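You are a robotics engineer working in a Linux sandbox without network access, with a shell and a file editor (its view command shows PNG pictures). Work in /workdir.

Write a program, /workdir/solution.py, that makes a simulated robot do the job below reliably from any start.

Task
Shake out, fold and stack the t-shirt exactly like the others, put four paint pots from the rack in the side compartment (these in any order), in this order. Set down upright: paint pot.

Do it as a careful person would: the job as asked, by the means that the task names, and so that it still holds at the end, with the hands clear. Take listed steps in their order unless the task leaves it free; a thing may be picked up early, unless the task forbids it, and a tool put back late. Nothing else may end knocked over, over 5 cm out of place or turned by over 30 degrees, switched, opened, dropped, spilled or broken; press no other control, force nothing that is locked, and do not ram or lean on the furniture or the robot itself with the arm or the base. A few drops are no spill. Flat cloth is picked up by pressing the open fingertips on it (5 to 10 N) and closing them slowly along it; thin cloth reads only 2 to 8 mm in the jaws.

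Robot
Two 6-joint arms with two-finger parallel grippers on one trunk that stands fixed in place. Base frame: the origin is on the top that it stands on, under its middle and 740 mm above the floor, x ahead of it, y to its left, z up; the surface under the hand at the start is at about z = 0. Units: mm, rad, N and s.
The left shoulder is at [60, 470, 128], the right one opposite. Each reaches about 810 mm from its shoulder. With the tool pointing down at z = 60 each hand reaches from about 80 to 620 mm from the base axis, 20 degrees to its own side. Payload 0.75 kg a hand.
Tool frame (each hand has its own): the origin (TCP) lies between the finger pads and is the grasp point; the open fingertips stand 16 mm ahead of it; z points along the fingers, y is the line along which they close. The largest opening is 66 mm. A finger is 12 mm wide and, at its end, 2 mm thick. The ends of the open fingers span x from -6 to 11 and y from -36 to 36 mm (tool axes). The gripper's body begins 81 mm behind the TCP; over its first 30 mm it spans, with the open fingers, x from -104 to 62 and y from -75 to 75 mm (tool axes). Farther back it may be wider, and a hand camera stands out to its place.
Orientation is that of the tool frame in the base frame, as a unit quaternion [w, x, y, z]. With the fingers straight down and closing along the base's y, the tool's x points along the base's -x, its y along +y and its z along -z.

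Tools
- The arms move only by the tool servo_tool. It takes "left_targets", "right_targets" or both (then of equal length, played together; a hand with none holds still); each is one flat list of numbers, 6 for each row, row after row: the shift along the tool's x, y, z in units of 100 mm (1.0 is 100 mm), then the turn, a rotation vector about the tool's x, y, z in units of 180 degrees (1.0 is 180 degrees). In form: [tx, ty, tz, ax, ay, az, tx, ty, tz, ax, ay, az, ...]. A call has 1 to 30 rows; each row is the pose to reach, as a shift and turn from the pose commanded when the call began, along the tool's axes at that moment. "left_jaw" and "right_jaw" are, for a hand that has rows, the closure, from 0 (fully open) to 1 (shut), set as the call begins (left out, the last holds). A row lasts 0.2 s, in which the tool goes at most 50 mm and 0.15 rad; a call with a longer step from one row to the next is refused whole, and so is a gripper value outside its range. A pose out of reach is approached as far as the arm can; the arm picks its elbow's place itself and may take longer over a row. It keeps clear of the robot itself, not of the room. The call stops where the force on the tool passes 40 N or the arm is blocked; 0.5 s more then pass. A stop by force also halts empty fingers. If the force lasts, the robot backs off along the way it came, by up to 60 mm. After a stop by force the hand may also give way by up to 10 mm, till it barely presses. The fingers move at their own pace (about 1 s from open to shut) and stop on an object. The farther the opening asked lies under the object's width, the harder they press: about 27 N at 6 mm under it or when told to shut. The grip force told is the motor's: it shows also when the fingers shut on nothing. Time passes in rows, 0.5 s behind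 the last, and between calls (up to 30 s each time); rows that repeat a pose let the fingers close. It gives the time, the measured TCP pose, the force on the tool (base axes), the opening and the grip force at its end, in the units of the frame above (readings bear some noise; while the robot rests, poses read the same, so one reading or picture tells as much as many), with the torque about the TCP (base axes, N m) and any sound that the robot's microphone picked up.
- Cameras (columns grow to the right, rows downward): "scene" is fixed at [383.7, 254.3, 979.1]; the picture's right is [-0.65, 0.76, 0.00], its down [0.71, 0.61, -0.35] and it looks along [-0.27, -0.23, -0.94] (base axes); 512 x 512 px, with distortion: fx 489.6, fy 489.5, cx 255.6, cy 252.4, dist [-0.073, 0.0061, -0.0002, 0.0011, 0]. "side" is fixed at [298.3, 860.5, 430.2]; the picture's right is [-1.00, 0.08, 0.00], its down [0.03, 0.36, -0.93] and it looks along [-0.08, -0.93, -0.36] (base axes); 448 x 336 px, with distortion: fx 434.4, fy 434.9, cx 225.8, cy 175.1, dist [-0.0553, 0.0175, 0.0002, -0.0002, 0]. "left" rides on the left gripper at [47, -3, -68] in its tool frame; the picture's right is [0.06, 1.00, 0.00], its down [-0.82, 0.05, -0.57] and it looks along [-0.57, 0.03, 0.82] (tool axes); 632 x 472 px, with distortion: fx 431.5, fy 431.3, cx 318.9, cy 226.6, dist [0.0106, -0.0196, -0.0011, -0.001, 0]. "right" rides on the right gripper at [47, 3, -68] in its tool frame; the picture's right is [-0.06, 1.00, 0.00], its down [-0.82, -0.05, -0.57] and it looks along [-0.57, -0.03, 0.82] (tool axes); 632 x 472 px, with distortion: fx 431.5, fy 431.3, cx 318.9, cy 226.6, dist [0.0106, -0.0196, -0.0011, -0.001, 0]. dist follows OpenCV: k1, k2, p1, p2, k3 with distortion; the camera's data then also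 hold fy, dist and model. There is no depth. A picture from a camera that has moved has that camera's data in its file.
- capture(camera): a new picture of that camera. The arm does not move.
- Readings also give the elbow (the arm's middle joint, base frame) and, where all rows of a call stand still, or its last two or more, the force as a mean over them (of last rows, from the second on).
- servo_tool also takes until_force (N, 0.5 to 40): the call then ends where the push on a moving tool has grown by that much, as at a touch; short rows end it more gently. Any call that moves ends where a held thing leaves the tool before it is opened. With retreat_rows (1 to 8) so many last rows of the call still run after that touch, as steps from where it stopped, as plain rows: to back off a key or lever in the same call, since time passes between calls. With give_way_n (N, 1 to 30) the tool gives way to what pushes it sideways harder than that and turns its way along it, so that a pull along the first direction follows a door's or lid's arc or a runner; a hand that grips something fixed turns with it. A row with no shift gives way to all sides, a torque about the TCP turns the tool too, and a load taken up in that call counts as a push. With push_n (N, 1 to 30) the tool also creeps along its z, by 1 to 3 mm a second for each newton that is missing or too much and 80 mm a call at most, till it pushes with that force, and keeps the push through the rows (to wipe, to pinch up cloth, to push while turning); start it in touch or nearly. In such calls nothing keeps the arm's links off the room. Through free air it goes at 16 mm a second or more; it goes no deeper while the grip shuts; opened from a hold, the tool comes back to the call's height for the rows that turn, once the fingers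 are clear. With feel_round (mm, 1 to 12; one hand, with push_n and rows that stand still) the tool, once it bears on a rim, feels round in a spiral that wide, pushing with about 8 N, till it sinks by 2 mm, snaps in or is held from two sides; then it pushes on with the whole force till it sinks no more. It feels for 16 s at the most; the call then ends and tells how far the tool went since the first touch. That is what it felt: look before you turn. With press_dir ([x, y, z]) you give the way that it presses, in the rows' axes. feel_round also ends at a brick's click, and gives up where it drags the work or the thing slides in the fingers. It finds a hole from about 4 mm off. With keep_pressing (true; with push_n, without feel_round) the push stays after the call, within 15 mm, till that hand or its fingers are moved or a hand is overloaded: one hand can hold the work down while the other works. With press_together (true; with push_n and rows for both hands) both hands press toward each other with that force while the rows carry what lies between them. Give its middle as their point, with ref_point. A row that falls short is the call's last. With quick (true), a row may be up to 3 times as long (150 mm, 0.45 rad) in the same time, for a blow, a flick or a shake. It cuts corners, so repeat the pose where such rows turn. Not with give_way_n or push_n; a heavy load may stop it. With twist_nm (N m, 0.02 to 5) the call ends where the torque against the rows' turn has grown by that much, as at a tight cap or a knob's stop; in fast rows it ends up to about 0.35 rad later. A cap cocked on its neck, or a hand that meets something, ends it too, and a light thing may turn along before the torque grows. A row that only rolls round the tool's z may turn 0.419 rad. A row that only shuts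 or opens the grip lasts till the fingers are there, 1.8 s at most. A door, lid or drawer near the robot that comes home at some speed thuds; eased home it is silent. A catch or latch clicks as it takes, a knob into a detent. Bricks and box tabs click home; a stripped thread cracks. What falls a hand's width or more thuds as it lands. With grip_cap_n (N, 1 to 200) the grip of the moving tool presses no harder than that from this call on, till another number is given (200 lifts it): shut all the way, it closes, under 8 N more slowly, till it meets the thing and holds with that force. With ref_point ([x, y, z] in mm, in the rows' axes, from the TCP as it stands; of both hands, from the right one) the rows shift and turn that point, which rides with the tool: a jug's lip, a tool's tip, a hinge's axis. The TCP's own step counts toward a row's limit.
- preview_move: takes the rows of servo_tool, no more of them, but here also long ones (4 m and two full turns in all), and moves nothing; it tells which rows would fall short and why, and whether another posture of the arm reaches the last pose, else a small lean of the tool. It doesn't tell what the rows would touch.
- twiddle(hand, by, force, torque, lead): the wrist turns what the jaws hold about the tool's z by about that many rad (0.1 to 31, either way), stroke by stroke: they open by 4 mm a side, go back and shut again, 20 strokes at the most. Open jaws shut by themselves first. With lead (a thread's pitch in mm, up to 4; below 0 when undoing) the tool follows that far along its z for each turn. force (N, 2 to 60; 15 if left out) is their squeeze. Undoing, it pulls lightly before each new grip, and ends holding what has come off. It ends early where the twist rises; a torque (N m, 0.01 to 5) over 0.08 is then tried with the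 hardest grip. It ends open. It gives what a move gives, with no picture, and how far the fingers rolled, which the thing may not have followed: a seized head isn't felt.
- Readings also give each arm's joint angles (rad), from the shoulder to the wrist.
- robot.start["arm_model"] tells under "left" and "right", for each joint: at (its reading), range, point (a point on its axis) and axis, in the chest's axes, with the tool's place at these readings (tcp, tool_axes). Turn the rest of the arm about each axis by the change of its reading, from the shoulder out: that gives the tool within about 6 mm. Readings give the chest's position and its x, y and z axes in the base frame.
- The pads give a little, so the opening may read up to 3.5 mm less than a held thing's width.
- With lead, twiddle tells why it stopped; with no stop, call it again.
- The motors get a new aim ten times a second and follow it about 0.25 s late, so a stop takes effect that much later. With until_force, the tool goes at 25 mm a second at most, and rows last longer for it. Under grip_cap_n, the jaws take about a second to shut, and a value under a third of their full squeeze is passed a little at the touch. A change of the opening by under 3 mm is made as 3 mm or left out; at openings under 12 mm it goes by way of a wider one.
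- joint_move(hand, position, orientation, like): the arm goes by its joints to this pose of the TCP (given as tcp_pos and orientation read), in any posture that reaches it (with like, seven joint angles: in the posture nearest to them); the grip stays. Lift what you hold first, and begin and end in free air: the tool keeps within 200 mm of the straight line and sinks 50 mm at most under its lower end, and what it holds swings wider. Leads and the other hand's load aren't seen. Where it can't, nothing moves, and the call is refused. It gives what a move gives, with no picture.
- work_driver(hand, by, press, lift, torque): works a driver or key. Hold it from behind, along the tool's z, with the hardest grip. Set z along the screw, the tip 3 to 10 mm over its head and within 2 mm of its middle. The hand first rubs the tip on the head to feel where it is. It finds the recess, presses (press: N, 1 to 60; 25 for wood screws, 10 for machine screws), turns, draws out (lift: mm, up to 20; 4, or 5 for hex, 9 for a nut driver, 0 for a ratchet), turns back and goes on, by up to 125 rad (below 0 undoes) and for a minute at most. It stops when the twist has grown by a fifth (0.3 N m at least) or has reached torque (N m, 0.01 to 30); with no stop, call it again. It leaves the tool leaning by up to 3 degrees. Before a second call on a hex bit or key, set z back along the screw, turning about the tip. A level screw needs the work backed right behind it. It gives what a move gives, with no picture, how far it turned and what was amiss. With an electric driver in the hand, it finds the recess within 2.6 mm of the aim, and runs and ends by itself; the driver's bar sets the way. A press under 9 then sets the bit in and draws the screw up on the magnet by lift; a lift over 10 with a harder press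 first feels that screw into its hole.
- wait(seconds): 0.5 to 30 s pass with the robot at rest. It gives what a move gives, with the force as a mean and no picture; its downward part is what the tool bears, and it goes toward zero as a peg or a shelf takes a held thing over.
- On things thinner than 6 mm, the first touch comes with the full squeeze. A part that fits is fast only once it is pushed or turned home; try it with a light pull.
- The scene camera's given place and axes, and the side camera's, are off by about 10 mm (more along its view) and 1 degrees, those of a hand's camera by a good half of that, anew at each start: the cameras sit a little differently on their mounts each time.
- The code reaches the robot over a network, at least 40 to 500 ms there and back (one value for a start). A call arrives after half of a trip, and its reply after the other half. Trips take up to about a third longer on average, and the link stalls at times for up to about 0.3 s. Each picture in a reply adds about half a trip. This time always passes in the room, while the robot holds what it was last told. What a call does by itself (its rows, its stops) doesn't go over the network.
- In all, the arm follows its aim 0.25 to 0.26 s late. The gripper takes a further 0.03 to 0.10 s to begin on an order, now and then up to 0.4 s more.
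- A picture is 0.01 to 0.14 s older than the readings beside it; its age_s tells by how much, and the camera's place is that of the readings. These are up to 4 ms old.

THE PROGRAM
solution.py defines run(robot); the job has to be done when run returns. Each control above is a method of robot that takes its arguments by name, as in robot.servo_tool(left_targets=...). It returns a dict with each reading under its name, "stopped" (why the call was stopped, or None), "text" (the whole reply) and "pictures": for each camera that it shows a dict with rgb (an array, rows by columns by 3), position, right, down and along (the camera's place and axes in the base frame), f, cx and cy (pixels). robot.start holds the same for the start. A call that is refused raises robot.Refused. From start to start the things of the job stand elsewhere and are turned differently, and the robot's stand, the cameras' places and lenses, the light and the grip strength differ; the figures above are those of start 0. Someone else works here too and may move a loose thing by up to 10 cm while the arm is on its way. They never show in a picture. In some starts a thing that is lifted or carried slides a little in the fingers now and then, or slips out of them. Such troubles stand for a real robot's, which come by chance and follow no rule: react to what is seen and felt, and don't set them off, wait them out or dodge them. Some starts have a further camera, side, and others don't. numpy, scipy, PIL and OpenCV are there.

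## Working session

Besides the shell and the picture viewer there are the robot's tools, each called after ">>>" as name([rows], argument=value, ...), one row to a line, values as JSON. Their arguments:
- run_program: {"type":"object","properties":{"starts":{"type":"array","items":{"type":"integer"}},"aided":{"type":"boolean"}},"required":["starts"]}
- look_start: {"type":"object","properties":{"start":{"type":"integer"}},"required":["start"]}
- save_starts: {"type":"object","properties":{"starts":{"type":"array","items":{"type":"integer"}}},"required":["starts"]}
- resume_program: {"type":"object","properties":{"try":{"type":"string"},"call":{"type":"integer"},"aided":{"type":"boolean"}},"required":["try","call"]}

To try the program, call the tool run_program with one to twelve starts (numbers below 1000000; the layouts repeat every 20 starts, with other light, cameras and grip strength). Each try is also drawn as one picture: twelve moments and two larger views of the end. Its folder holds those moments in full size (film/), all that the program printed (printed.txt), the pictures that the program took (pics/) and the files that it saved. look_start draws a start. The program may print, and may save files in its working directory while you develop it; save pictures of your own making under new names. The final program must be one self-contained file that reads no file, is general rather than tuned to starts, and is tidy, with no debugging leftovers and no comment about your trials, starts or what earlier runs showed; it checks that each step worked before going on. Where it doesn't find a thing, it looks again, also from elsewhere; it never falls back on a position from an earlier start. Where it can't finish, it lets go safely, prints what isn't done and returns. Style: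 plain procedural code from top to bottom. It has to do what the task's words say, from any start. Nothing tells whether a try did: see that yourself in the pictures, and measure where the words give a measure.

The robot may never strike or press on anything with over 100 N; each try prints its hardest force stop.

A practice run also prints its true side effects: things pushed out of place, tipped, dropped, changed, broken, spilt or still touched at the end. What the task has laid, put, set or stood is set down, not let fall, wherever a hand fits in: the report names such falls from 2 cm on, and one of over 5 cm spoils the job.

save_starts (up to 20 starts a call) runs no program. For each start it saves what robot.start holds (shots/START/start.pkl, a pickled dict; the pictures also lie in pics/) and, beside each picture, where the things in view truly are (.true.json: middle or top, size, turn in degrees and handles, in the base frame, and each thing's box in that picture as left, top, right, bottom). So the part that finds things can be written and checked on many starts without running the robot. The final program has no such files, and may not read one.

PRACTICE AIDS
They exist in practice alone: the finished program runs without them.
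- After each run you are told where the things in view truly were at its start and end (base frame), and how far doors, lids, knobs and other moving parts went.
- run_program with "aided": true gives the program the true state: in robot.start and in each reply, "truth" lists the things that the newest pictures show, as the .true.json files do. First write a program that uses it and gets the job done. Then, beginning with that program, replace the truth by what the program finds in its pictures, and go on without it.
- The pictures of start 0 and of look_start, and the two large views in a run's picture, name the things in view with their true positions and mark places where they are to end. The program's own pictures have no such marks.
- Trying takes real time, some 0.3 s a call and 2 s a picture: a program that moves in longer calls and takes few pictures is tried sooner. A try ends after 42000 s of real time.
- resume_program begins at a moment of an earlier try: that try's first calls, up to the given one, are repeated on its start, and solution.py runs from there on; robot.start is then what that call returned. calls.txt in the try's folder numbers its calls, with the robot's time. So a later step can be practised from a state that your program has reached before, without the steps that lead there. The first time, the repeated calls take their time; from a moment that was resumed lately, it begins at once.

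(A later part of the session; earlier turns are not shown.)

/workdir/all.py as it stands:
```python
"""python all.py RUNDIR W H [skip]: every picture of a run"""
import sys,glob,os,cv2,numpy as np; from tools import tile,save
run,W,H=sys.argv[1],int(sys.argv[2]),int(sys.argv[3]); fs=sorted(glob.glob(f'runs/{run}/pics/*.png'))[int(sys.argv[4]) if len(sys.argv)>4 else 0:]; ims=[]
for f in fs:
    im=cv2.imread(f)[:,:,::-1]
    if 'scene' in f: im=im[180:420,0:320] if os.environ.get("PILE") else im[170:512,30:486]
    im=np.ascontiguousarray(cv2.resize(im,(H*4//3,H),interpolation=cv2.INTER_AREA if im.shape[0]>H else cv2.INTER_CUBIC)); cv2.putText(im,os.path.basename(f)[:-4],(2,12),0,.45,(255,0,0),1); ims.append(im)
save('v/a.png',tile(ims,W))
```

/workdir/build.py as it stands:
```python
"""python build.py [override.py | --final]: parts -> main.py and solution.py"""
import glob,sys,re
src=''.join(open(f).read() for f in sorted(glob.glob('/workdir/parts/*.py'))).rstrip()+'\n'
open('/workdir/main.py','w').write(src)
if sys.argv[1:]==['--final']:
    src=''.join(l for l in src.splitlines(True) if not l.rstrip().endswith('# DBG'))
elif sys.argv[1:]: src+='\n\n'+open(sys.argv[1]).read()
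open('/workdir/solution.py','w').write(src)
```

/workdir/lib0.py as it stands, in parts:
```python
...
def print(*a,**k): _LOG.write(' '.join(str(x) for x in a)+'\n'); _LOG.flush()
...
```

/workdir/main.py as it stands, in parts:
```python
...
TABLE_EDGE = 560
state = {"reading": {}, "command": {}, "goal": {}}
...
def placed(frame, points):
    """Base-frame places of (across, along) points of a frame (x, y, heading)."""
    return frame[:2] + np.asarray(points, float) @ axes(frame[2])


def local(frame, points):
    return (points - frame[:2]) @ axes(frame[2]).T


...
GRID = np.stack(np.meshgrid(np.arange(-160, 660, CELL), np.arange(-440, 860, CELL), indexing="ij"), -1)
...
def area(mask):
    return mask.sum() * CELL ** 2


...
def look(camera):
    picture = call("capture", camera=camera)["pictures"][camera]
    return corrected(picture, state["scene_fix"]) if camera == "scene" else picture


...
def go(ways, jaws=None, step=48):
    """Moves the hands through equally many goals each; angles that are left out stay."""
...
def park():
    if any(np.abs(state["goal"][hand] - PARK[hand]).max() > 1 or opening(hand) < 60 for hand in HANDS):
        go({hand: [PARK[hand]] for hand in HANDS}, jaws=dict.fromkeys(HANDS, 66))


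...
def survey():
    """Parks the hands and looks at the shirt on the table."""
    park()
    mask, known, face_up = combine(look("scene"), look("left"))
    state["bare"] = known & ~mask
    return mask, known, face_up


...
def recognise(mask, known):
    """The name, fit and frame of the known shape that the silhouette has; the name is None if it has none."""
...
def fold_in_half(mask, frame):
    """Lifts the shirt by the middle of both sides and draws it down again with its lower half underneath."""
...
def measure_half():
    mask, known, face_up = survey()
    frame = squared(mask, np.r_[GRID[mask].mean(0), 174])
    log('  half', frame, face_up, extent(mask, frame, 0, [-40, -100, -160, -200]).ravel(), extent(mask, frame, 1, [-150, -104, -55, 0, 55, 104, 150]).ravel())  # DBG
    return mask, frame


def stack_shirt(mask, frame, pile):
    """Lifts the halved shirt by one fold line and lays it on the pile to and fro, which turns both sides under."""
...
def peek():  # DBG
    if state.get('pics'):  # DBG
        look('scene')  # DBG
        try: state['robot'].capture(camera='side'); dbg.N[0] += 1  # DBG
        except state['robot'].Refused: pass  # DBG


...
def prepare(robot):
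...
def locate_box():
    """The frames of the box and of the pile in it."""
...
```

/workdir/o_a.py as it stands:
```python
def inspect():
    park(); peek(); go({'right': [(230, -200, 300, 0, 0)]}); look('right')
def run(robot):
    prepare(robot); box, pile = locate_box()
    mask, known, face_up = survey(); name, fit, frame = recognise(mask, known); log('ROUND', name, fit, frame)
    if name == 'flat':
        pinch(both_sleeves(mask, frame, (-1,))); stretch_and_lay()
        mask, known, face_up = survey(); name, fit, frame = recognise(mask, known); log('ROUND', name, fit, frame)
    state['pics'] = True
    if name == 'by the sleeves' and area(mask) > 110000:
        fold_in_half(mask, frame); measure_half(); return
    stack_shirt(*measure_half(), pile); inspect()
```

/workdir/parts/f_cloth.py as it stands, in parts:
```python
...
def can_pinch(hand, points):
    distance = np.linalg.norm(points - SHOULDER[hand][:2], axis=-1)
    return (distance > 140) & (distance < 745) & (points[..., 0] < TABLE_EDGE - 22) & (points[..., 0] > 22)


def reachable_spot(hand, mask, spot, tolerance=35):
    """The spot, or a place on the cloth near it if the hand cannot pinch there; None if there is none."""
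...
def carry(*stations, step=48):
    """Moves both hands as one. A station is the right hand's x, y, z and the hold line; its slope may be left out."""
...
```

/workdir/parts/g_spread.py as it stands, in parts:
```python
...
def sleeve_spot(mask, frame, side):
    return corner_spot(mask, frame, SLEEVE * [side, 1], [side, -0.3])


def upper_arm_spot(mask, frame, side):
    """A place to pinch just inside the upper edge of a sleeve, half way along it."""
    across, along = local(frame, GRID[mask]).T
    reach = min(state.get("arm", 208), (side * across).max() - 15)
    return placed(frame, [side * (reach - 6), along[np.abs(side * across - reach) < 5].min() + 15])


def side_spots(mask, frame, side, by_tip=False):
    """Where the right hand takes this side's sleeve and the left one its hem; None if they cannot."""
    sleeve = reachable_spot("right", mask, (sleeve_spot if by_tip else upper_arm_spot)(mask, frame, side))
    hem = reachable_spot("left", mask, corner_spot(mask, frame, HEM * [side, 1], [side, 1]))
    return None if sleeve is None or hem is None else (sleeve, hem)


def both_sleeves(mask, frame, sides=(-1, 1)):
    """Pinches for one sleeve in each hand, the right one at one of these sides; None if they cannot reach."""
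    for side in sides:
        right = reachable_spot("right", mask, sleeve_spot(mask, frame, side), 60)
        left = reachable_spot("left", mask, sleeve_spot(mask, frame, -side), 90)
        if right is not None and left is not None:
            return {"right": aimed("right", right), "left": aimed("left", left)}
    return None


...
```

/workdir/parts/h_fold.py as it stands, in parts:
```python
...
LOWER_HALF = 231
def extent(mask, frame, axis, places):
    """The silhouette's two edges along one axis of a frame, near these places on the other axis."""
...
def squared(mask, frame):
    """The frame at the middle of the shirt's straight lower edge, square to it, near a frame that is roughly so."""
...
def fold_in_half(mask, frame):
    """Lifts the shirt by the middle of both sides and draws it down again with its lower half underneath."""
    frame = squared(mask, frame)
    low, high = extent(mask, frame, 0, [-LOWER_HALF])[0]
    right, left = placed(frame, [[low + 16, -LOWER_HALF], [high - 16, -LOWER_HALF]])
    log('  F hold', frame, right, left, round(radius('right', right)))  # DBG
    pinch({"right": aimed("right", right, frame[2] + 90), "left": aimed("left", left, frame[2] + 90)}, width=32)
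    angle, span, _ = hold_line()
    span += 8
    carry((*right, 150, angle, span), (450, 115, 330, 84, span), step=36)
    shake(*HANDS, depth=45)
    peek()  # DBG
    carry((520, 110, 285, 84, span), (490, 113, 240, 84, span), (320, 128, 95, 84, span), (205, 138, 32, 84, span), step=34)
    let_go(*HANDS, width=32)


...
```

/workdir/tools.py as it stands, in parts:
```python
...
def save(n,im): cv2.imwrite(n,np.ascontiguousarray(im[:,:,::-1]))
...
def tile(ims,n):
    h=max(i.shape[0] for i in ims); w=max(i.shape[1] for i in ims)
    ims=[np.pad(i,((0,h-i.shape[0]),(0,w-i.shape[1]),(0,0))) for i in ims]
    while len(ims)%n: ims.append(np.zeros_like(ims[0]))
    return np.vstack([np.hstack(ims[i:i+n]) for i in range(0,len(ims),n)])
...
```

>>> resume_program(try="011_start6", call=44, aided=true)

```text
start 6: the program crashed; ended at 112 s after 11 calls; force stops 0; side effects: tee is still touched; picture: runs/021_start6/film.png
truly, at the start (base frame, mm): teal t-shirt middle [318.0, 334.0, 30.0], its own corners (two of the hem, then the upper outer ends) [[272.0, 268.0, 2.0], [341.0, 314.0, 5.0], [394.0, 293.0, 1.0], [216.0, 312.0, 1.0]], the middle of its top edge [374.0, 418.0, 9.0], 17% lying open; paint pot middle [138.0, -172.0, 30.0], turned 87.0 degrees; side compartment top [362.0, -26.0, 4.0], turned 89.0 degrees; paint pot middle [148.0, 8.0, 30.0], turned 87.0 degrees; paint pot middle [145.0, -52.0, 30.0], turned 87.0 degrees; paint pot middle [141.0, -112.0, 30.0], turned 87.0 degrees; gift box middle [360.0, -152.0, 15.0], turned 89.0 degrees; folded t-shirt middle [362.0, -199.0, 35.0], turned 89.0 degrees; folded t-shirt middle [357.0, -199.0, 14.0], turned 88.0 degrees; rack middle [143.0, -82.0, 5.0], turned 87.0 degrees
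truly, at the end (base frame, mm): teal t-shirt middle [269.0, 260.0, 5.0], its own corners (two of the hem, then the upper outer ends) [[516.0, 448.0, 2.0], [181.0, 527.0, 9.0], [-4.0, 248.0, 9.0], [488.0, 69.0, 24.0]], the middle of its top edge [205.0, 58.0, 2.0], 94% lying open; paint pot middle [138.0, -172.0, 30.0], turned 87.0 degrees; side compartment top [362.0, -26.0, 4.0], turned 89.0 degrees; paint pot middle [148.0, 8.0, 30.0], turned 87.0 degrees; paint pot middle [145.0, -52.0, 30.0], turned 87.0 degrees; paint pot middle [141.0, -112.0, 30.0], turned 87.0 degrees; gift box middle [360.0, -152.0, 15.0], turned 89.0 degrees; folded t-shirt middle [362.0, -199.0, 35.0], turned 89.0 degrees; folded t-shirt middle [357.0, -199.0, 14.0], turned 88.0 degrees; rack middle [143.0, -82.0, 5.0], turned 87.0 degrees
Traceback (most recent call last):
  File "solution.py", line 1152, in run
    pinch(both_sleeves(mask, frame, (-1,))); stretch_and_lay()
                                             ~~~~~~~~~~~~~~~^^
  File "solution.py", line 821, in stretch_and_lay
    carry((x, y, 200, angle, span - 10), (150, 75, 420, 84, min(span, 510)))
    ~~~~~^^^^^^^^^^^^^^^^^^^^^^^^^^^^^^^^^^^^^^^^^^^^^^^^^^^^^^^^^^^^^^^^^^^
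  File "solution.py", line 716, in carry
    go(ways, step=step)
    ~~^^^^^^^^^^^^^^^^^
  File "solution.py", line 547, in go
    play(paced(paths, step), jaws)
    ~~~~^^^^^^^^^^^^^^^^^^^^^^^^^^
  File "solution.py", line 510, in play
    raise Setback(reply["stopped"] or "a pose was out of reach")
<run_path>.Setback: stopped in row 3 (right hand): the arm was blocked (forearm on the robot's body); the commanded pose is now the measured one
```

```bash
cd /workdir && cut -c1-200 runs/021_start6/log.txt | tail -8; grep -h "blocked" runs/0*/log.txt | cut -c1-220 | head; python - <<'EOF'
import cv2,numpy as np,glob
from tools import tile,save
fs=sorted(glob.glob('runs/021_start6/film/*')); print(fs[-3:])
save('v/a.png',tile([cv2.resize(cv2.imread(f)[:,:,::-1],(640,480)) for f in fs[-2:]],2))
EOF
```

```text
#7 cap scene TRUE [[515, 450, 2], [181, 527, 8], [-20, 241, 8], [485, 62, 6]] [199, 55, 2] 0.96 23.0
   changed 0.0
#8[8s] servo t=108.0  | l [479  76  18] e=[-2  6  9] F=[-10  10   0] w=37.8 | r [ 26 239  23] e=[ 4 -1 13] F=[ 0 -9  5] w=38.1
   press ('right', [1.6, 1.8, 0.6], 4.2) ('left', [0.9, -0.1, -1.3], 2.4)
#9[9s] servo t=109.0  | l [480  75  15] e=[ 0  4 12] F=[ 3 -2  5] w=37.8 | r [ 26 239  22] e=[ 4 -1 13] F=[  1 -10   4] w=37.8
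   press ('right', [1.6, 1.9, 0.5], 4.0) ('left', [2.7, -1.6, -3.6], 7.3)
#10[20s] servo t=110.9  | l [479  74  15] e=[-1  3 12] F=[-7  6  3] w=3.2 | r [ 23 239  22] e=[ 1 -1 12] F=[ 0 -4  4] w=2.9
#11[15s] servo t=112.2 stopped in row 3 (right hand): the arm was blocked (forearm on the robot's body); the comm | l [473  75  37] e=[ 272 -486 -383] F=[-6  6  0] w=3.2 | r [ 25 237  30] e=[-125  162
#149[15s] servo t=304.9 stopped in row 2 (right hand): the arm was blocked (forearm on the robot's body); the comm | l [215 537  28] e=[-454  286 -482] F=[0 1 3] w=3.0 | r [ 22 235  18] e=[-455  285 -492] F=[0 3 0] w=1.9
SETBACK stopped in row 2 (right hand): the arm was blocked (forearm on the robot's body); the commanded pose is now the measured one
#155[8s] servo t=320.3 stopped in row 2 (right hand): the arm was blocked (forearm on the robot's body); the comm | l [401 659 342] e=[ 1 -1  2] F=[-2  0 -1] w=50.3 | r [ 22 232  16] e=[  -2   37 -112] F=[0 4 0] w=49.6
  RECOVER stopped in row 2 (right hand): the arm was blocked (forearm on the robot's body); the commanded pose is now the measured one
#160[9s] servo t=324.3 stopped in row 3 (right hand): the arm was blocked (forearm on the robot's body); the comm | l [401 659 342] e=[ 1 -1  2] F=[-3 -1 -2] w=50.3 | r [ 25 225  14] e=[   1   34 -112] F=[  1 -17   0] w=
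  RECOVER stopped in row 3 (right hand): the arm was blocked (forearm on the robot's body); the commanded pose is now the measured one
#165[9s] servo t=328.4 stopped in row 3 (right hand): the arm was blocked (forearm on the robot's body); the comm | l [401 659 342] e=[ 1 -1  2] F=[-4 -1 -3] w=50.3 | r [ 26 221  12] e=[  -1   36 -111] F=[0 9 1] w=49.6
  RECOVER stopped in row 3 (right hand): the arm was blocked (forearm on the robot's body); the commanded pose is now the measured one
#170[10s] servo t=332.4 stopped in row 2 (right hand): the arm was blocked (forearm on the robot's body); the comm | l [401 659 342] e=[ 1 -1  2] F=[-4 -2 -5] w=50.3 | r [ 28 219  12] e=[  -1   38 -110] F=[ 0 -8  1] w=50
  RECOVER stopped in row 2 (right hand): the arm was blocked (forearm on the robot's body); the commanded pose is now the measured one
['runs/021_start6/film/09_107s.png', 'runs/021_start6/film/10_112s.png', 'runs/021_start6/film/11_112s.png']
```

View /workdir/v/a.png

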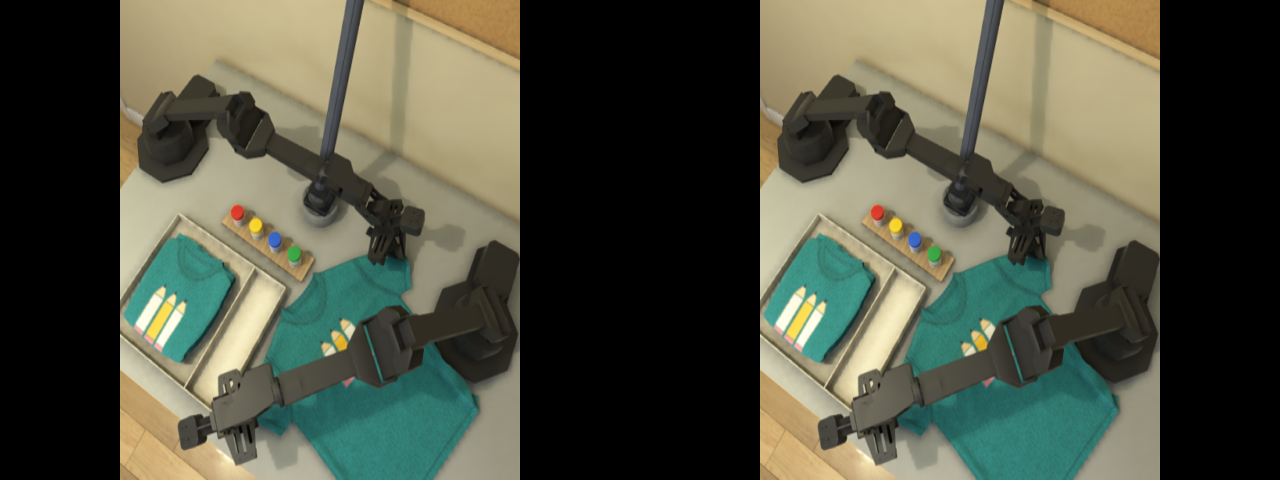

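```bash
cd /workdir && python - <<'EOF'
s=open('/workdir/parts/f_cloth.py').read()
s=s.replace("""    return (distance > 140) & (distance < 745) & (points[..., 0] < TABLE_EDGE - 22) & (points[..., 0] > 22)""",
"""    clear_of_mast = points[..., 0] > (52 if hand == "right" else -40)
    return (distance > 150) & (distance < 745) & (points[..., 0] < TABLE_EDGE - 22) & clear_of_mast""")
open('/workdir/parts/f_cloth.py','w').write(s)
s=open('/workdir/parts/g_spread.py').read()
i=s.index('def upper_arm_spot'); j=s.index('def side_spots')
s=s[:i]+'''def upper_edge_spot(hand, mask, frame, side):
    """The outermost place just inside a sleeve's upper edge where the hand can pinch; None if there is none."""
    across, along = local(frame, GRID[mask]).T
    for reach in np.arange((side * across).max() - 15, 160, -10):
        spot = placed(frame, [side * (reach - 6), along[np.abs(side * across - reach) < 5].min() + 15])
        if can_pinch(hand, spot):
            return spot
    return None


'''+s[j:]
s=s.replace('''right = reachable_spot("right", mask, sleeve_spot(mask, frame, side), 60)''','''right = reachable_spot("right", mask, sleeve_spot(mask, frame, side), 25)
        if right is None:
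            right = upper_edge_spot("right", mask, frame, side)''')
s=s.replace("carry((x, y, 200, angle, span - 10),","carry((max(x, 90), y, 200, angle, span - 10),")
open('/workdir/parts/g_spread.py','w').write(s)
EOF
python build.py o_a.py && python dry.py 011_start6 056 0 2>&1 | tail -8
```

```text
   changed 0.0
   stretch 429 529 [0. 0. 0. 0. 0.]
   fits {'flat': 0.96, 'by the sleeves': 0.73, 'by sleeve +1': 0.64, 'by sleeve -1': 0.64}
ROUND flat 0.96 [211.2  64.2  73. ]
  half [120.8 377.3 143. ] True [-214.6  209.4 -223.3  233.9 -230.   256.8 -237.1  272.5] [-364.1   29.9 -417.6    7.6 -461.5  -18.7 -462.6   -3.7 -358.9    7.2 -339.9   24.9 -322.6   36.6]
   changed 0.0
  P hold [ 60.1 292.8] [383.8  49. ] 403 380
```

>>> resume_program(try="011_start6", call=44, aided=true)

```text
start 6: the program crashed; ended at 158 s after 38 calls; force stops 0; side effects: tee is still touched; picture: runs/022_start6/film.png
truly, at the start (base frame, mm): teal t-shirt middle [318.0, 334.0, 30.0], its own corners (two of the hem, then the upper outer ends) [[272.0, 268.0, 2.0], [341.0, 314.0, 5.0], [394.0, 293.0, 1.0], [216.0, 312.0, 1.0]], the middle of its top edge [374.0, 418.0, 9.0], 17% lying open; paint pot middle [138.0, -172.0, 30.0], turned 87.0 degrees; side compartment top [362.0, -26.0, 4.0], turned 89.0 degrees; paint pot middle [148.0, 8.0, 30.0], turned 87.0 degrees; paint pot middle [145.0, -52.0, 30.0], turned 87.0 degrees; paint pot middle [141.0, -112.0, 30.0], turned 87.0 degrees; gift box middle [360.0, -152.0, 15.0], turned 89.0 degrees; folded t-shirt middle [362.0, -199.0, 35.0], turned 89.0 degrees; folded t-shirt middle [357.0, -199.0, 14.0], turned 88.0 degrees; rack middle [143.0, -82.0, 5.0], turned 87.0 degrees
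truly, at the end (base frame, mm): teal t-shirt middle [370.0, 298.0, 7.0], its own corners (two of the hem, then the upper outer ends) [[169.0, 488.0, 10.0], [132.0, 166.0, 11.0], [484.0, 41.0, 13.0], [460.0, 549.0, 3.0]], the middle of its top edge [533.0, 280.0, 2.0], 80% lying open; paint pot middle [138.0, -172.0, 30.0], turned 87.0 degrees; side compartment top [362.0, -26.0, 4.0], turned 89.0 degrees; paint pot middle [148.0, 8.0, 30.0], turned 87.0 degrees; paint pot middle [145.0, -52.0, 30.0], turned 87.0 degrees; paint pot middle [141.0, -112.0, 30.0], turned 87.0 degrees; rack middle [143.0, -82.0, 5.0], turned 87.0 degrees; gift box middle [360.0, -152.0, 15.0], turned 89.0 degrees; folded t-shirt middle [362.0, -199.0, 35.0], turned 89.0 degrees; folded t-shirt middle [357.0, -199.0, 14.0], turned 88.0 degrees
Traceback (most recent call last):
  File "solution.py", line 1163, in run
    stack_shirt(*measure_half(), pile); inspect()
    ~~~~~~~~~~~^^^^^^^^^^^^^^^^^^^^^^^
  File "solution.py", line 967, in stack_shirt
    pinch({"right": (*right, azimuth("right", right) - 162, 0), "left": (*left, frame[2] - 270, 0)},
    ~~~~~^^^^^^^^^^^^^^^^^^^^^^^^^^^^^^^^^^^^^^^^^^^^^^^^^^^^^^^^^^^^^^^^^^^^^^^^^^^^^^^^^^^^^^^^^^^
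  File "solution.py", line 667, in pinch
    go({hand: [place + [0, 0, 45]] for hand, place in places.items()})
    ~~^^^^^^^^^^^^^^^^^^^^^^^^^^^^^^^^^^^^^^^^^^^^^^^^^^^^^^^^^^^^^^^^
  File "solution.py", line 547, in go
    play(paced(paths, step), jaws)
    ~~~~^^^^^^^^^^^^^^^^^^^^^^^^^^
  File "solution.py", line 510, in play
    raise Setback(reply["stopped"] or "a pose was out of reach")
<run_path>.Setback: stopped in row 2 (right hand): the held thing left the tool; the commanded pose is now the measured one
```

```bash
cd /workdir && cut -c1-200 runs/022_start6/log.txt | grep -v "press\|servo t" | tail -n +6 | head -14; grep -n capture runs/022_start6/calls.txt | tail -12 | tr '\n' ' ';  python all.py 022_start6 4 330 5
```

```text
#5 cap left TRUE [[515, 450, 2], [181, 527, 8], [-20, 241, 8], [485, 62, 6]] [199, 55, 2] 0.96 23.0
   fits {'flat': 0.96, 'by the sleeves': 0.72, 'by sleeve +1': 0.64, 'by sleeve -1': 0.64}
ROUND flat 0.96 [211.4  64.1  73. ]
#7 cap scene TRUE [[515, 450, 2], [181, 527, 8], [-20, 241, 8], [485, 62, 6]] [199, 55, 2] 0.96 23.0
   changed 0.0
   stretch 433 513 [2.5 2.7 5.1 7.2]
#22 cap scene TRUE [[169, 488, 10], [132, 174, 10], [484, 43, 13], [460, 549, 4]] [527, 280, 2] 0.79 33.0
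#23 cap left TRUE [[169, 488, 10], [132, 174, 10], [484, 43, 13], [460, 549, 4]] [527, 280, 2] 0.79 33.0
   fits {'flat': 0.88, 'by the sleeves': 0.83, 'by sleeve +1': 0.71, 'by sleeve -1': 0.72}
ROUND flat 0.88 [579.8 296.6 177.5]
#24 cap scene TRUE [[169, 488, 10], [132, 174, 10], [484, 43, 13], [460, 549, 4]] [527, 280, 2] 0.79 33.0
#25 cap left TRUE [[169, 488, 10], [132, 174, 10], [484, 43, 13], [460, 549, 4]] [527, 280, 2] 0.79 33.0
  half [147.9 323.7 171.3] True [-167.   173.  -172.   168.  -168.1  174.8 -165.7  178.6] [-411.2   -7.  -413.    -4.3 -420.6    4.2 -393.3    2.2 -378.8    0.3 -361.    -1.7 -337.9    5.3]
#27 cap scene TRUE [[169, 488, 10], [132, 174, 10], [484, 43, 13], [460, 549, 4]] [527, 280, 2] 0.79 33.0
32:32 65.2 s capture 43:43 95.9 s capture 44:44 96.3 s capture 47:47 98.9 s capture 48:48 99.8 s capture 49:49 100.2 s capture 51:51 106.5 s capture 66:66 135.2 s capture 67:67 135.5 s capture 68:68 136.5 s capture 69:69 136.9 s capture 71:71 143.4 s capture 
```

View /workdir/v/a.png

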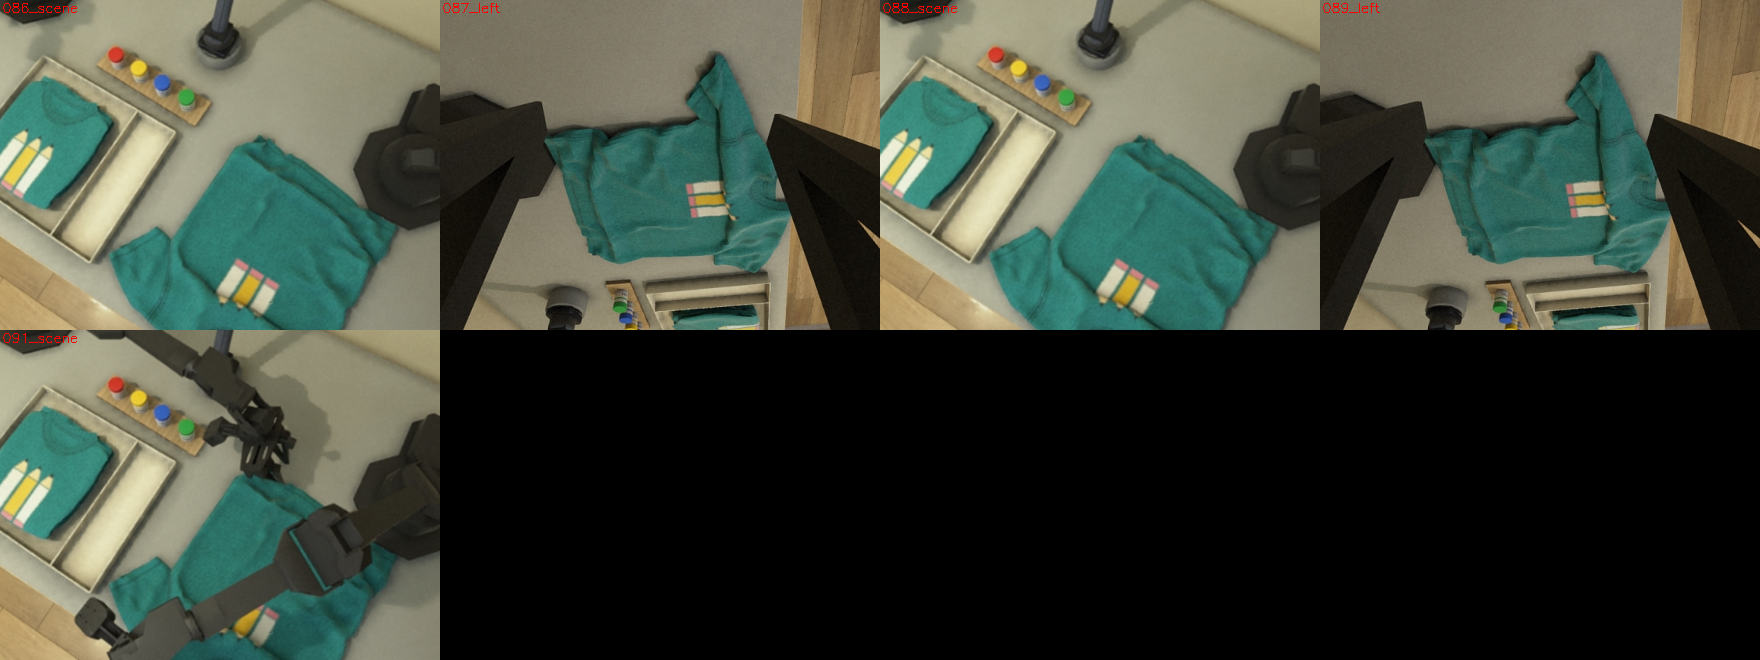

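```bash
cd /workdir && cat > o_a.py <<'EOF'
def inspect():
    park(); peek(); go({'right': [(230, -200, 300, 0, 0)]}); look('right')
def run(robot):
    prepare(robot); box, pile = locate_box()
    mask, known, face_up = survey(); name, fit, frame = recognise(mask, known); log('ROUND', name, fit, frame, area(mask))
    state['pics'] = True
    if area(mask) > 125000:
        fold_in_half(mask, frame); measure_half(); return
    stack_shirt(*measure_half(), pile); inspect()
EOF
python build.py o_a.py
```

```text
(no output)
```

>>> resume_program(try="011_start8", call=68, aided=true)

```text
start 8: the program ran to its end; ended at 176 s after 21 calls; force stops 0; side effects: none; picture: runs/023_start8/film.png
truly, at the start (base frame, mm): teal t-shirt middle [314.0, 337.0, 30.0], its own corners (two of the hem, then the upper outer ends) [[234.0, 328.0, 2.0], [314.0, 307.0, 5.0], [334.0, 253.0, 1.0], [230.0, 400.0, 1.0]], the middle of its top edge [414.0, 350.0, 9.0], 17% lying open; paint pot middle [137.0, -183.0, 30.0], turned 83.0 degrees; side compartment top [370.0, -28.0, 4.0], turned 89.0 degrees; paint pot middle [144.0, -124.0, 30.0], turned 83.0 degrees; paint pot middle [151.0, -64.0, 30.0], turned 83.0 degrees; paint pot middle [158.0, -4.0, 30.0], turned 83.0 degrees; folded t-shirt middle [370.0, -200.0, 35.0], turned 89.0 degrees; gift box middle [367.0, -154.0, 15.0], turned 89.0 degrees; folded t-shirt middle [364.0, -201.0, 14.0], turned 88.0 degrees; rack middle [147.0, -94.0, 5.0], turned 83.0 degrees
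truly, at the end (base frame, mm): teal t-shirt middle [311.0, 288.0, 9.0], its own corners (two of the hem, then the upper outer ends) [[436.0, 418.0, 5.0], [313.0, 106.0, 9.0], [318.0, 118.0, 9.0], [351.0, 466.0, 1.0]], the middle of its top edge [453.0, 288.0, 2.0], 50% lying open; paint pot middle [137.0, -183.0, 30.0], turned 83.0 degrees; side compartment top [370.0, -28.0, 4.0], turned 89.0 degrees; paint pot middle [144.0, -124.0, 30.0], turned 83.0 degrees; paint pot middle [151.0, -64.0, 30.0], turned 83.0 degrees; paint pot middle [158.0, -4.0, 30.0], turned 83.0 degrees; folded t-shirt middle [370.0, -200.0, 35.0], turned 89.0 degrees; folded t-shirt middle [364.0, -201.0, 14.0], turned 88.0 degrees; gift box middle [367.0, -154.0, 15.0], turned 89.0 degrees
```

```bash
cd /workdir; cut -c1-200 runs/023_start8/log.txt | tail -n +5; tail -3 runs/023_start8/calls.txt;  python all.py 023_start8 3 400 4
```

```text
#4 cap scene TRUE [[188, 486, 2], [161, 159, 3], [527, 64, 12], [483, 584, 1]] [466, 315, 2] 0.78 33.0
#5 cap left TRUE [[188, 486, 2], [161, 159, 3], [527, 64, 12], [483, 584, 1]] [466, 315, 2] 0.78 33.0
   fits {'flat': 0.81, 'by the sleeves': 0.89, 'by sleeve +1': 0.72, 'by sleeve -1': 0.73}
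ROUND by the sleeves 0.89 [634.7 345.5 184.4] 142392.0
  F hold [163.7 321.  176.8] [386.4 164.1] [404.1 484.2] 713
#6[5s] servo t=149.1  | l [408 487  93] e=[ 4  0 52] F=[1 1 4] w=31.7 | r [383 153 103] e=[ 0 -4 59] F=[1 2 3] w=31.7
#7[1s] servo t=150.1  | l [406 486  46] e=[ 2 -1  6] F=[2 1 4] w=31.7 | r [381 151  56] e=[-2 -6 12] F=[0 1 2] w=31.7
#8 cap scene TRUE [[188, 486, 2], [161, 159, 3], [527, 64, 12], [483, 584, 1]] [466, 315, 2] 0.78 33.0
   changed 0.0
#9[4s] servo t=151.6  | l [403 486  18] e=[ 1 -1  6] F=[2 0 6] w=31.7 | r [384 157  17] e=[ 0 -6 12] F=[ -8 -17   4] w=31.7
   press ('right', [1.4, 0.3, -4.8], 1.7) ('left', [-1.1, -0.8, -0.6], 2.1)
#10[7s] servo t=152.5  | l [403 486  18] e=[ 1 -1  8] F=[ 2  0 11] w=31.9 | r [386 161  17] e=[ 1 -2 21] F=[ -7 -15   8] w=31.7
   press ('right', [3.3, 4.0, -5.0], 6.0) ('left', [-1.0, -0.6, -1.2], 7.0)
#11[51s] servo t=158.2  | l [404 486  18] e=[ 2 -1  8] F=[ 0  0 10] w=3.1 | r [383 164  16] e=[-2  1 20] F=[ -6 -10   6] w=2.2
#12[19s] servo t=161.2  | l [487 447 333] e=[2 0 3] F=[-16   1 -12] w=2.9 | r [452 125 316] e=[  2  10 -14] F=[ 8 14  2] w=2.2
#13[8s] servo t=162.8  | l [486 446 334] e=[ 1 -1  4] F=[-15   0 -13] w=2.9 | r [451 120 337] e=[1 5 7] F=[-13 -16  -8] w=2.2
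#14 cap scene TRUE [[464, 437, 87], [406, 113, 124], [417, 100, 155], [483, 484, 175]] [484, 301, 79] 0.16 336.0
#16[24s] servo t=167.3  | l [240 470  35] e=[1 0 3] F=[ 1 -2  3] w=2.9 | r [206 135  45] e=[ 1 -3 13] F=[1 1 3] w=2.2
#17[8s] servo t=168.6  | l [239 470  35] e=[-1  0  3] F=[1 0 3] w=31.9 | r [205 134  42] e=[ 0 -4 10] F=[1 4 2] w=32.1
#18[6s] servo t=170.1  | l [244 470 171] e=[-1  0 -6] F=[-1  0 -5] w=31.9 | r [204 129 170] e=[ 1 -1 -6] F=[ 2 10 -1] w=32.1
#19[3s] servo t=175.6  | l [402 660 338] e=[ 2  0 -2] F=[-10  -6 -11] w=65.8 | r [ 279 -429  276] e=[-1  1 -4] F=[ 0  2 -4] w=66.0
#20 cap scene TRUE [[436, 418, 5], [313, 106, 9], [318, 118, 9], [351, 466, 1]] [453, 288, 2] 0.5 37.0
#21 cap left TRUE [[436, 418, 5], [313, 106, 9], [318, 118, 9], [351, 466, 1]] [453, 288, 2] 0.5 37.0
  half [199.9 315.8 171.6] True [-185.9  174.7 -200.9  205.6 -196.6  217.4 -189.1  160.8] [-231.9   -3.9 -246.1   -1.4 -262.5    1.9 -255.5    2.5 -252.9    1.3 -231.7   -2.6 -206.9   -5.5]
87 175.6 s servo_tool
88 175.8 s capture
89 176.0 s capture
```

View /workdir/v/a.png

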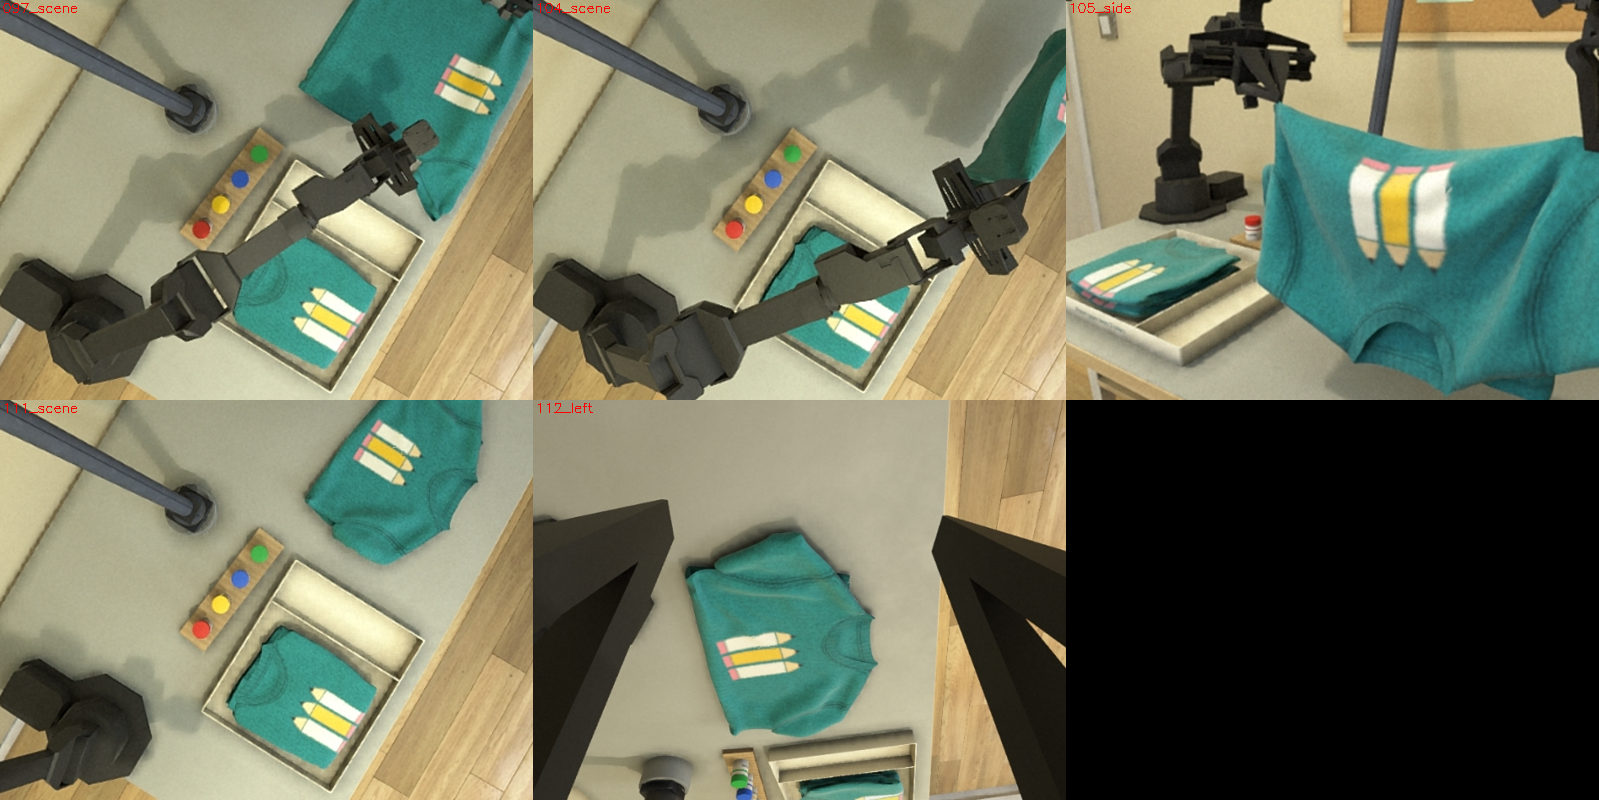

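```bash
cd /workdir && python - <<'EOF'
s=open('/workdir/parts/h_fold.py').read()
s=s.replace('''    frame = squared(mask, frame)
    low, high = extent(mask, frame, 0, [-LOWER_HALF])[0]
    right, left = placed(frame, [[low + 16, -LOWER_HALF], [high - 16, -LOWER_HALF]])
''','''    places = np.arange(230, 401, 20)
    slope, offset = np.polyfit(places, extent(mask, frame, 0, places).mean(1), 1)
    frame = np.r_[placed(frame, [offset, 0]), frame[2] - np.degrees(np.arctan(slope))]
    middle = np.sort(extent(mask, frame, 1, np.arange(-150, 151, 20))[:, 1])[-3] - LOWER_HALF
    low, high = extent(mask, frame, 0, [middle])[0]
    right, left = placed(frame, [[low + 16, middle], [high - 16, middle]])
''')
s=s.replace('''carry((520, 110, 285, 84, span), (490, 113, 240, 84, span), (320, 128, 95, 84, span), (205, 138, 32, 84, span), step=34)''',
'''carry((612, 58, 270, 86, span), (612, 58, 185, 86, span), step=36)
    peek()  # DBG
    carry((555, 115, 175, 86, span), (400, 128, 90, 85, span), (205, 138, 32, 84, span), step=36)''')
open('/workdir/parts/h_fold.py','w').write(s)
s=open('/workdir/o_a.py').read()
s=s.replace("fold_in_half(mask, frame); measure_half(); return","fold_in_half(mask, frame)")
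open('/workdir/o_a.py','w').write(s)
EOF
python build.py o_a.py; python dry.py 011_start8 085 0 2>&1 | tail -8
```

```text
   fits {'flat': 0.81, 'by the sleeves': 0.9, 'by sleeve +1': 0.72, 'by sleeve -1': 0.73}
ROUND by the sleeves 0.9 [635.1 345.2 184.3] 142372.0
  F hold [635.8 336.5 183. ] [393.  165.8] [376.3 482.2] 718
   changed 0.0
  half [163.9 322.4 175.8] True [-171.9  168.8 -171.8  175.7 -165.4  184.  -160.5  190.9] [-394.3   -8.8 -393.1   -3.5 -385.4    0.2 -375.5    2.1 -373.4    0.1 -365.8   -2.5 -358.4   -9. ]
   changed 0.0
  P hold [169.7 217.7] [538.3 190.7] 368 354
```

```bash
cd /workdir && ls && wc -l parts/*.py && cat o_a.py && cat parts/h_fold.py
```

```text
__pycache__
all.py
build.py
data.py
dbg.py
dry.py
lib.py
lib0.py
lib1.py
log.txt
main.py
mk.py
o_a.py
o_dry.py
o_pots.py
o_prev.py
old_h_fold.py
old_h_fold_D.py
old_h_fold_F2.py
ov.py
parts
pics
runs
shots
show.py
sim
sol007.py
solution.py
start0
t1.py
t10.py
t11.py
t12.py
t13.py
t14.py
t2.py
t3.py
t4.py
t5.py
t6.py
t7.py
t8.py
t9.py
t_arm.py
t_cal.py
tools.py
v
vis.py
zoom.py
   62 parts/a_head.py
   93 parts/b_cam.py
  145 parts/c_shirt.py
  116 parts/d_box.py
  170 parts/e_motion.py
  170 parts/f_cloth.py
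  158 parts/g_spread.py
   91 parts/h_fold.py
  112 parts/i_pots.py
   37 parts/z_run.py
 1154 total
def inspect():
    park(); peek(); go({'right': [(230, -200, 300, 0, 0)]}); look('right')
def run(robot):
    prepare(robot); box, pile = locate_box()
    mask, known, face_up = survey(); name, fit, frame = recognise(mask, known); log('ROUND', name, fit, frame, area(mask))
    state['pics'] = True
    if area(mask) > 125000:
        fold_in_half(mask, frame)
    stack_shirt(*measure_half(), pile); inspect()
# ---------------------------------------------------------------- folding and stacking

FOLD_LINE = 104
LOWER_HALF = 231


def extent(mask, frame, axis, places):
    """The silhouette's two edges along one axis of a frame, near these places on the other axis."""
    points = local(frame, GRID[mask])
    bands = [points[np.abs(points[:, 1 - axis] - place) < 5, axis] for place in places]
    if not all(len(band) for band in bands):
        raise Setback("the shirt is not where it was laid")
    return np.array([[band.min(), band.max()] for band in bands])


def squared(mask, frame):
    """The frame at the middle of the shirt's straight lower edge, square to it, near a frame that is roughly so."""
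    places = np.arange(-120, 121, 20)
    slope, offset = np.polyfit(places, extent(mask, frame, 1, places)[:, 1], 1)
    frame = np.r_[placed(frame, [0, offset]), frame[2] + np.degrees(np.arctan(slope))]
    frame[:2] = placed(frame, [extent(mask, frame, 0, [-40, -60, -80]).mean(), 0])
    return frame


def fold_in_half(mask, frame):
    """Lifts the shirt by the middle of both sides and draws it down again with its lower half underneath."""
    places = np.arange(230, 401, 20)
    slope, offset = np.polyfit(places, extent(mask, frame, 0, places).mean(1), 1)
    frame = np.r_[placed(frame, [offset, 0]), frame[2] - np.degrees(np.arctan(slope))]
    middle = np.sort(extent(mask, frame, 1, np.arange(-150, 151, 20))[:, 1])[-3] - LOWER_HALF
    low, high = extent(mask, frame, 0, [middle])[0]
    right, left = placed(frame, [[low + 16, middle], [high - 16, middle]])
    log('  F hold', frame, right, left, round(radius('right', right)))  # DBG
    pinch({"right": aimed("right", right, frame[2] + 90), "left": aimed("left", left, frame[2] + 90)}, width=32)
    angle, span, _ = hold_line()
    span += 8
    carry((*right, 150, angle, span), (450, 115, 330, 84, span), step=36)
    shake(*HANDS, depth=45)
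    peek()  # DBG
    carry((612, 58, 270, 86, span), (612, 58, 185, 86, span), step=36)
    peek()  # DBG
    carry((555, 115, 175, 86, span), (400, 128, 90, 85, span), (205, 138, 32, 84, span), step=36)
    let_go(*HANDS, width=32)


def measure_half():
    mask, known, face_up = survey()
    frame = squared(mask, np.r_[GRID[mask].mean(0), 174])
    log('  half', frame, face_up, extent(mask, frame, 0, [-40, -100, -160, -200]).ravel(), extent(mask, frame, 1, [-150, -104, -55, 0, 55, 104, 150]).ravel())  # DBG
    return mask, frame


def stack_shirt(mask, frame, pile):
    """Lifts the halved shirt by one fold line and lays it on the pile to and fro, which turns both sides under."""
    top, bottom = extent(mask, frame, 1, [-FOLD_LINE])[0]
    left, right = placed(frame, [[-FOLD_LINE, top + 10], [-FOLD_LINE, bottom - 10]])
    along = toward(frame[2])
    pinch({"right": (*right, azimuth("right", right) - 162, 0), "left": (*left, frame[2] - 270, 0)},
          width=44, slide={"right": -8 * along, "left": 8 * along})
    closeup()  # DBG
    angle, span, _ = hold_line()
    span = bottom - top - 22
    log('  P hold', right, left, round(span), round(np.linalg.norm(tcp('left') - tcp('right'))))  # DBG

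    def station(aside, height):
        return (*placed(pile, [aside - FOLD_LINE, PILE_HALF[1] - 14]), PILE_TOP + height, pile[2] + 180, span)

    carry((*right, 150, angle, span), (260, 150, 400, angle + 20, span), (330, 20, 490, 80, span), step=36)
    shake(*HANDS, depth=50)
    peek()  # DBG
    carry(station(60, 440), step=36)
    peek()  # DBG
    carry(station(60, 400), station(185, 240), station(185, 212), step=30)
    peek()  # DBG
    carry(station(0, 36), step=30)
    peek()  # DBG
    let_go(*HANDS, width=30)


def closeup():  # DBG
    if state.get('pics'):  # DBG
        look('left'); look('right')  # DBG


def peek():  # DBG
    if state.get('pics'):  # DBG
        look('scene')  # DBG
        try: state['robot'].capture(camera='side'); dbg.N[0] += 1  # DBG
        except state['robot'].Refused: pass  # DBG
```

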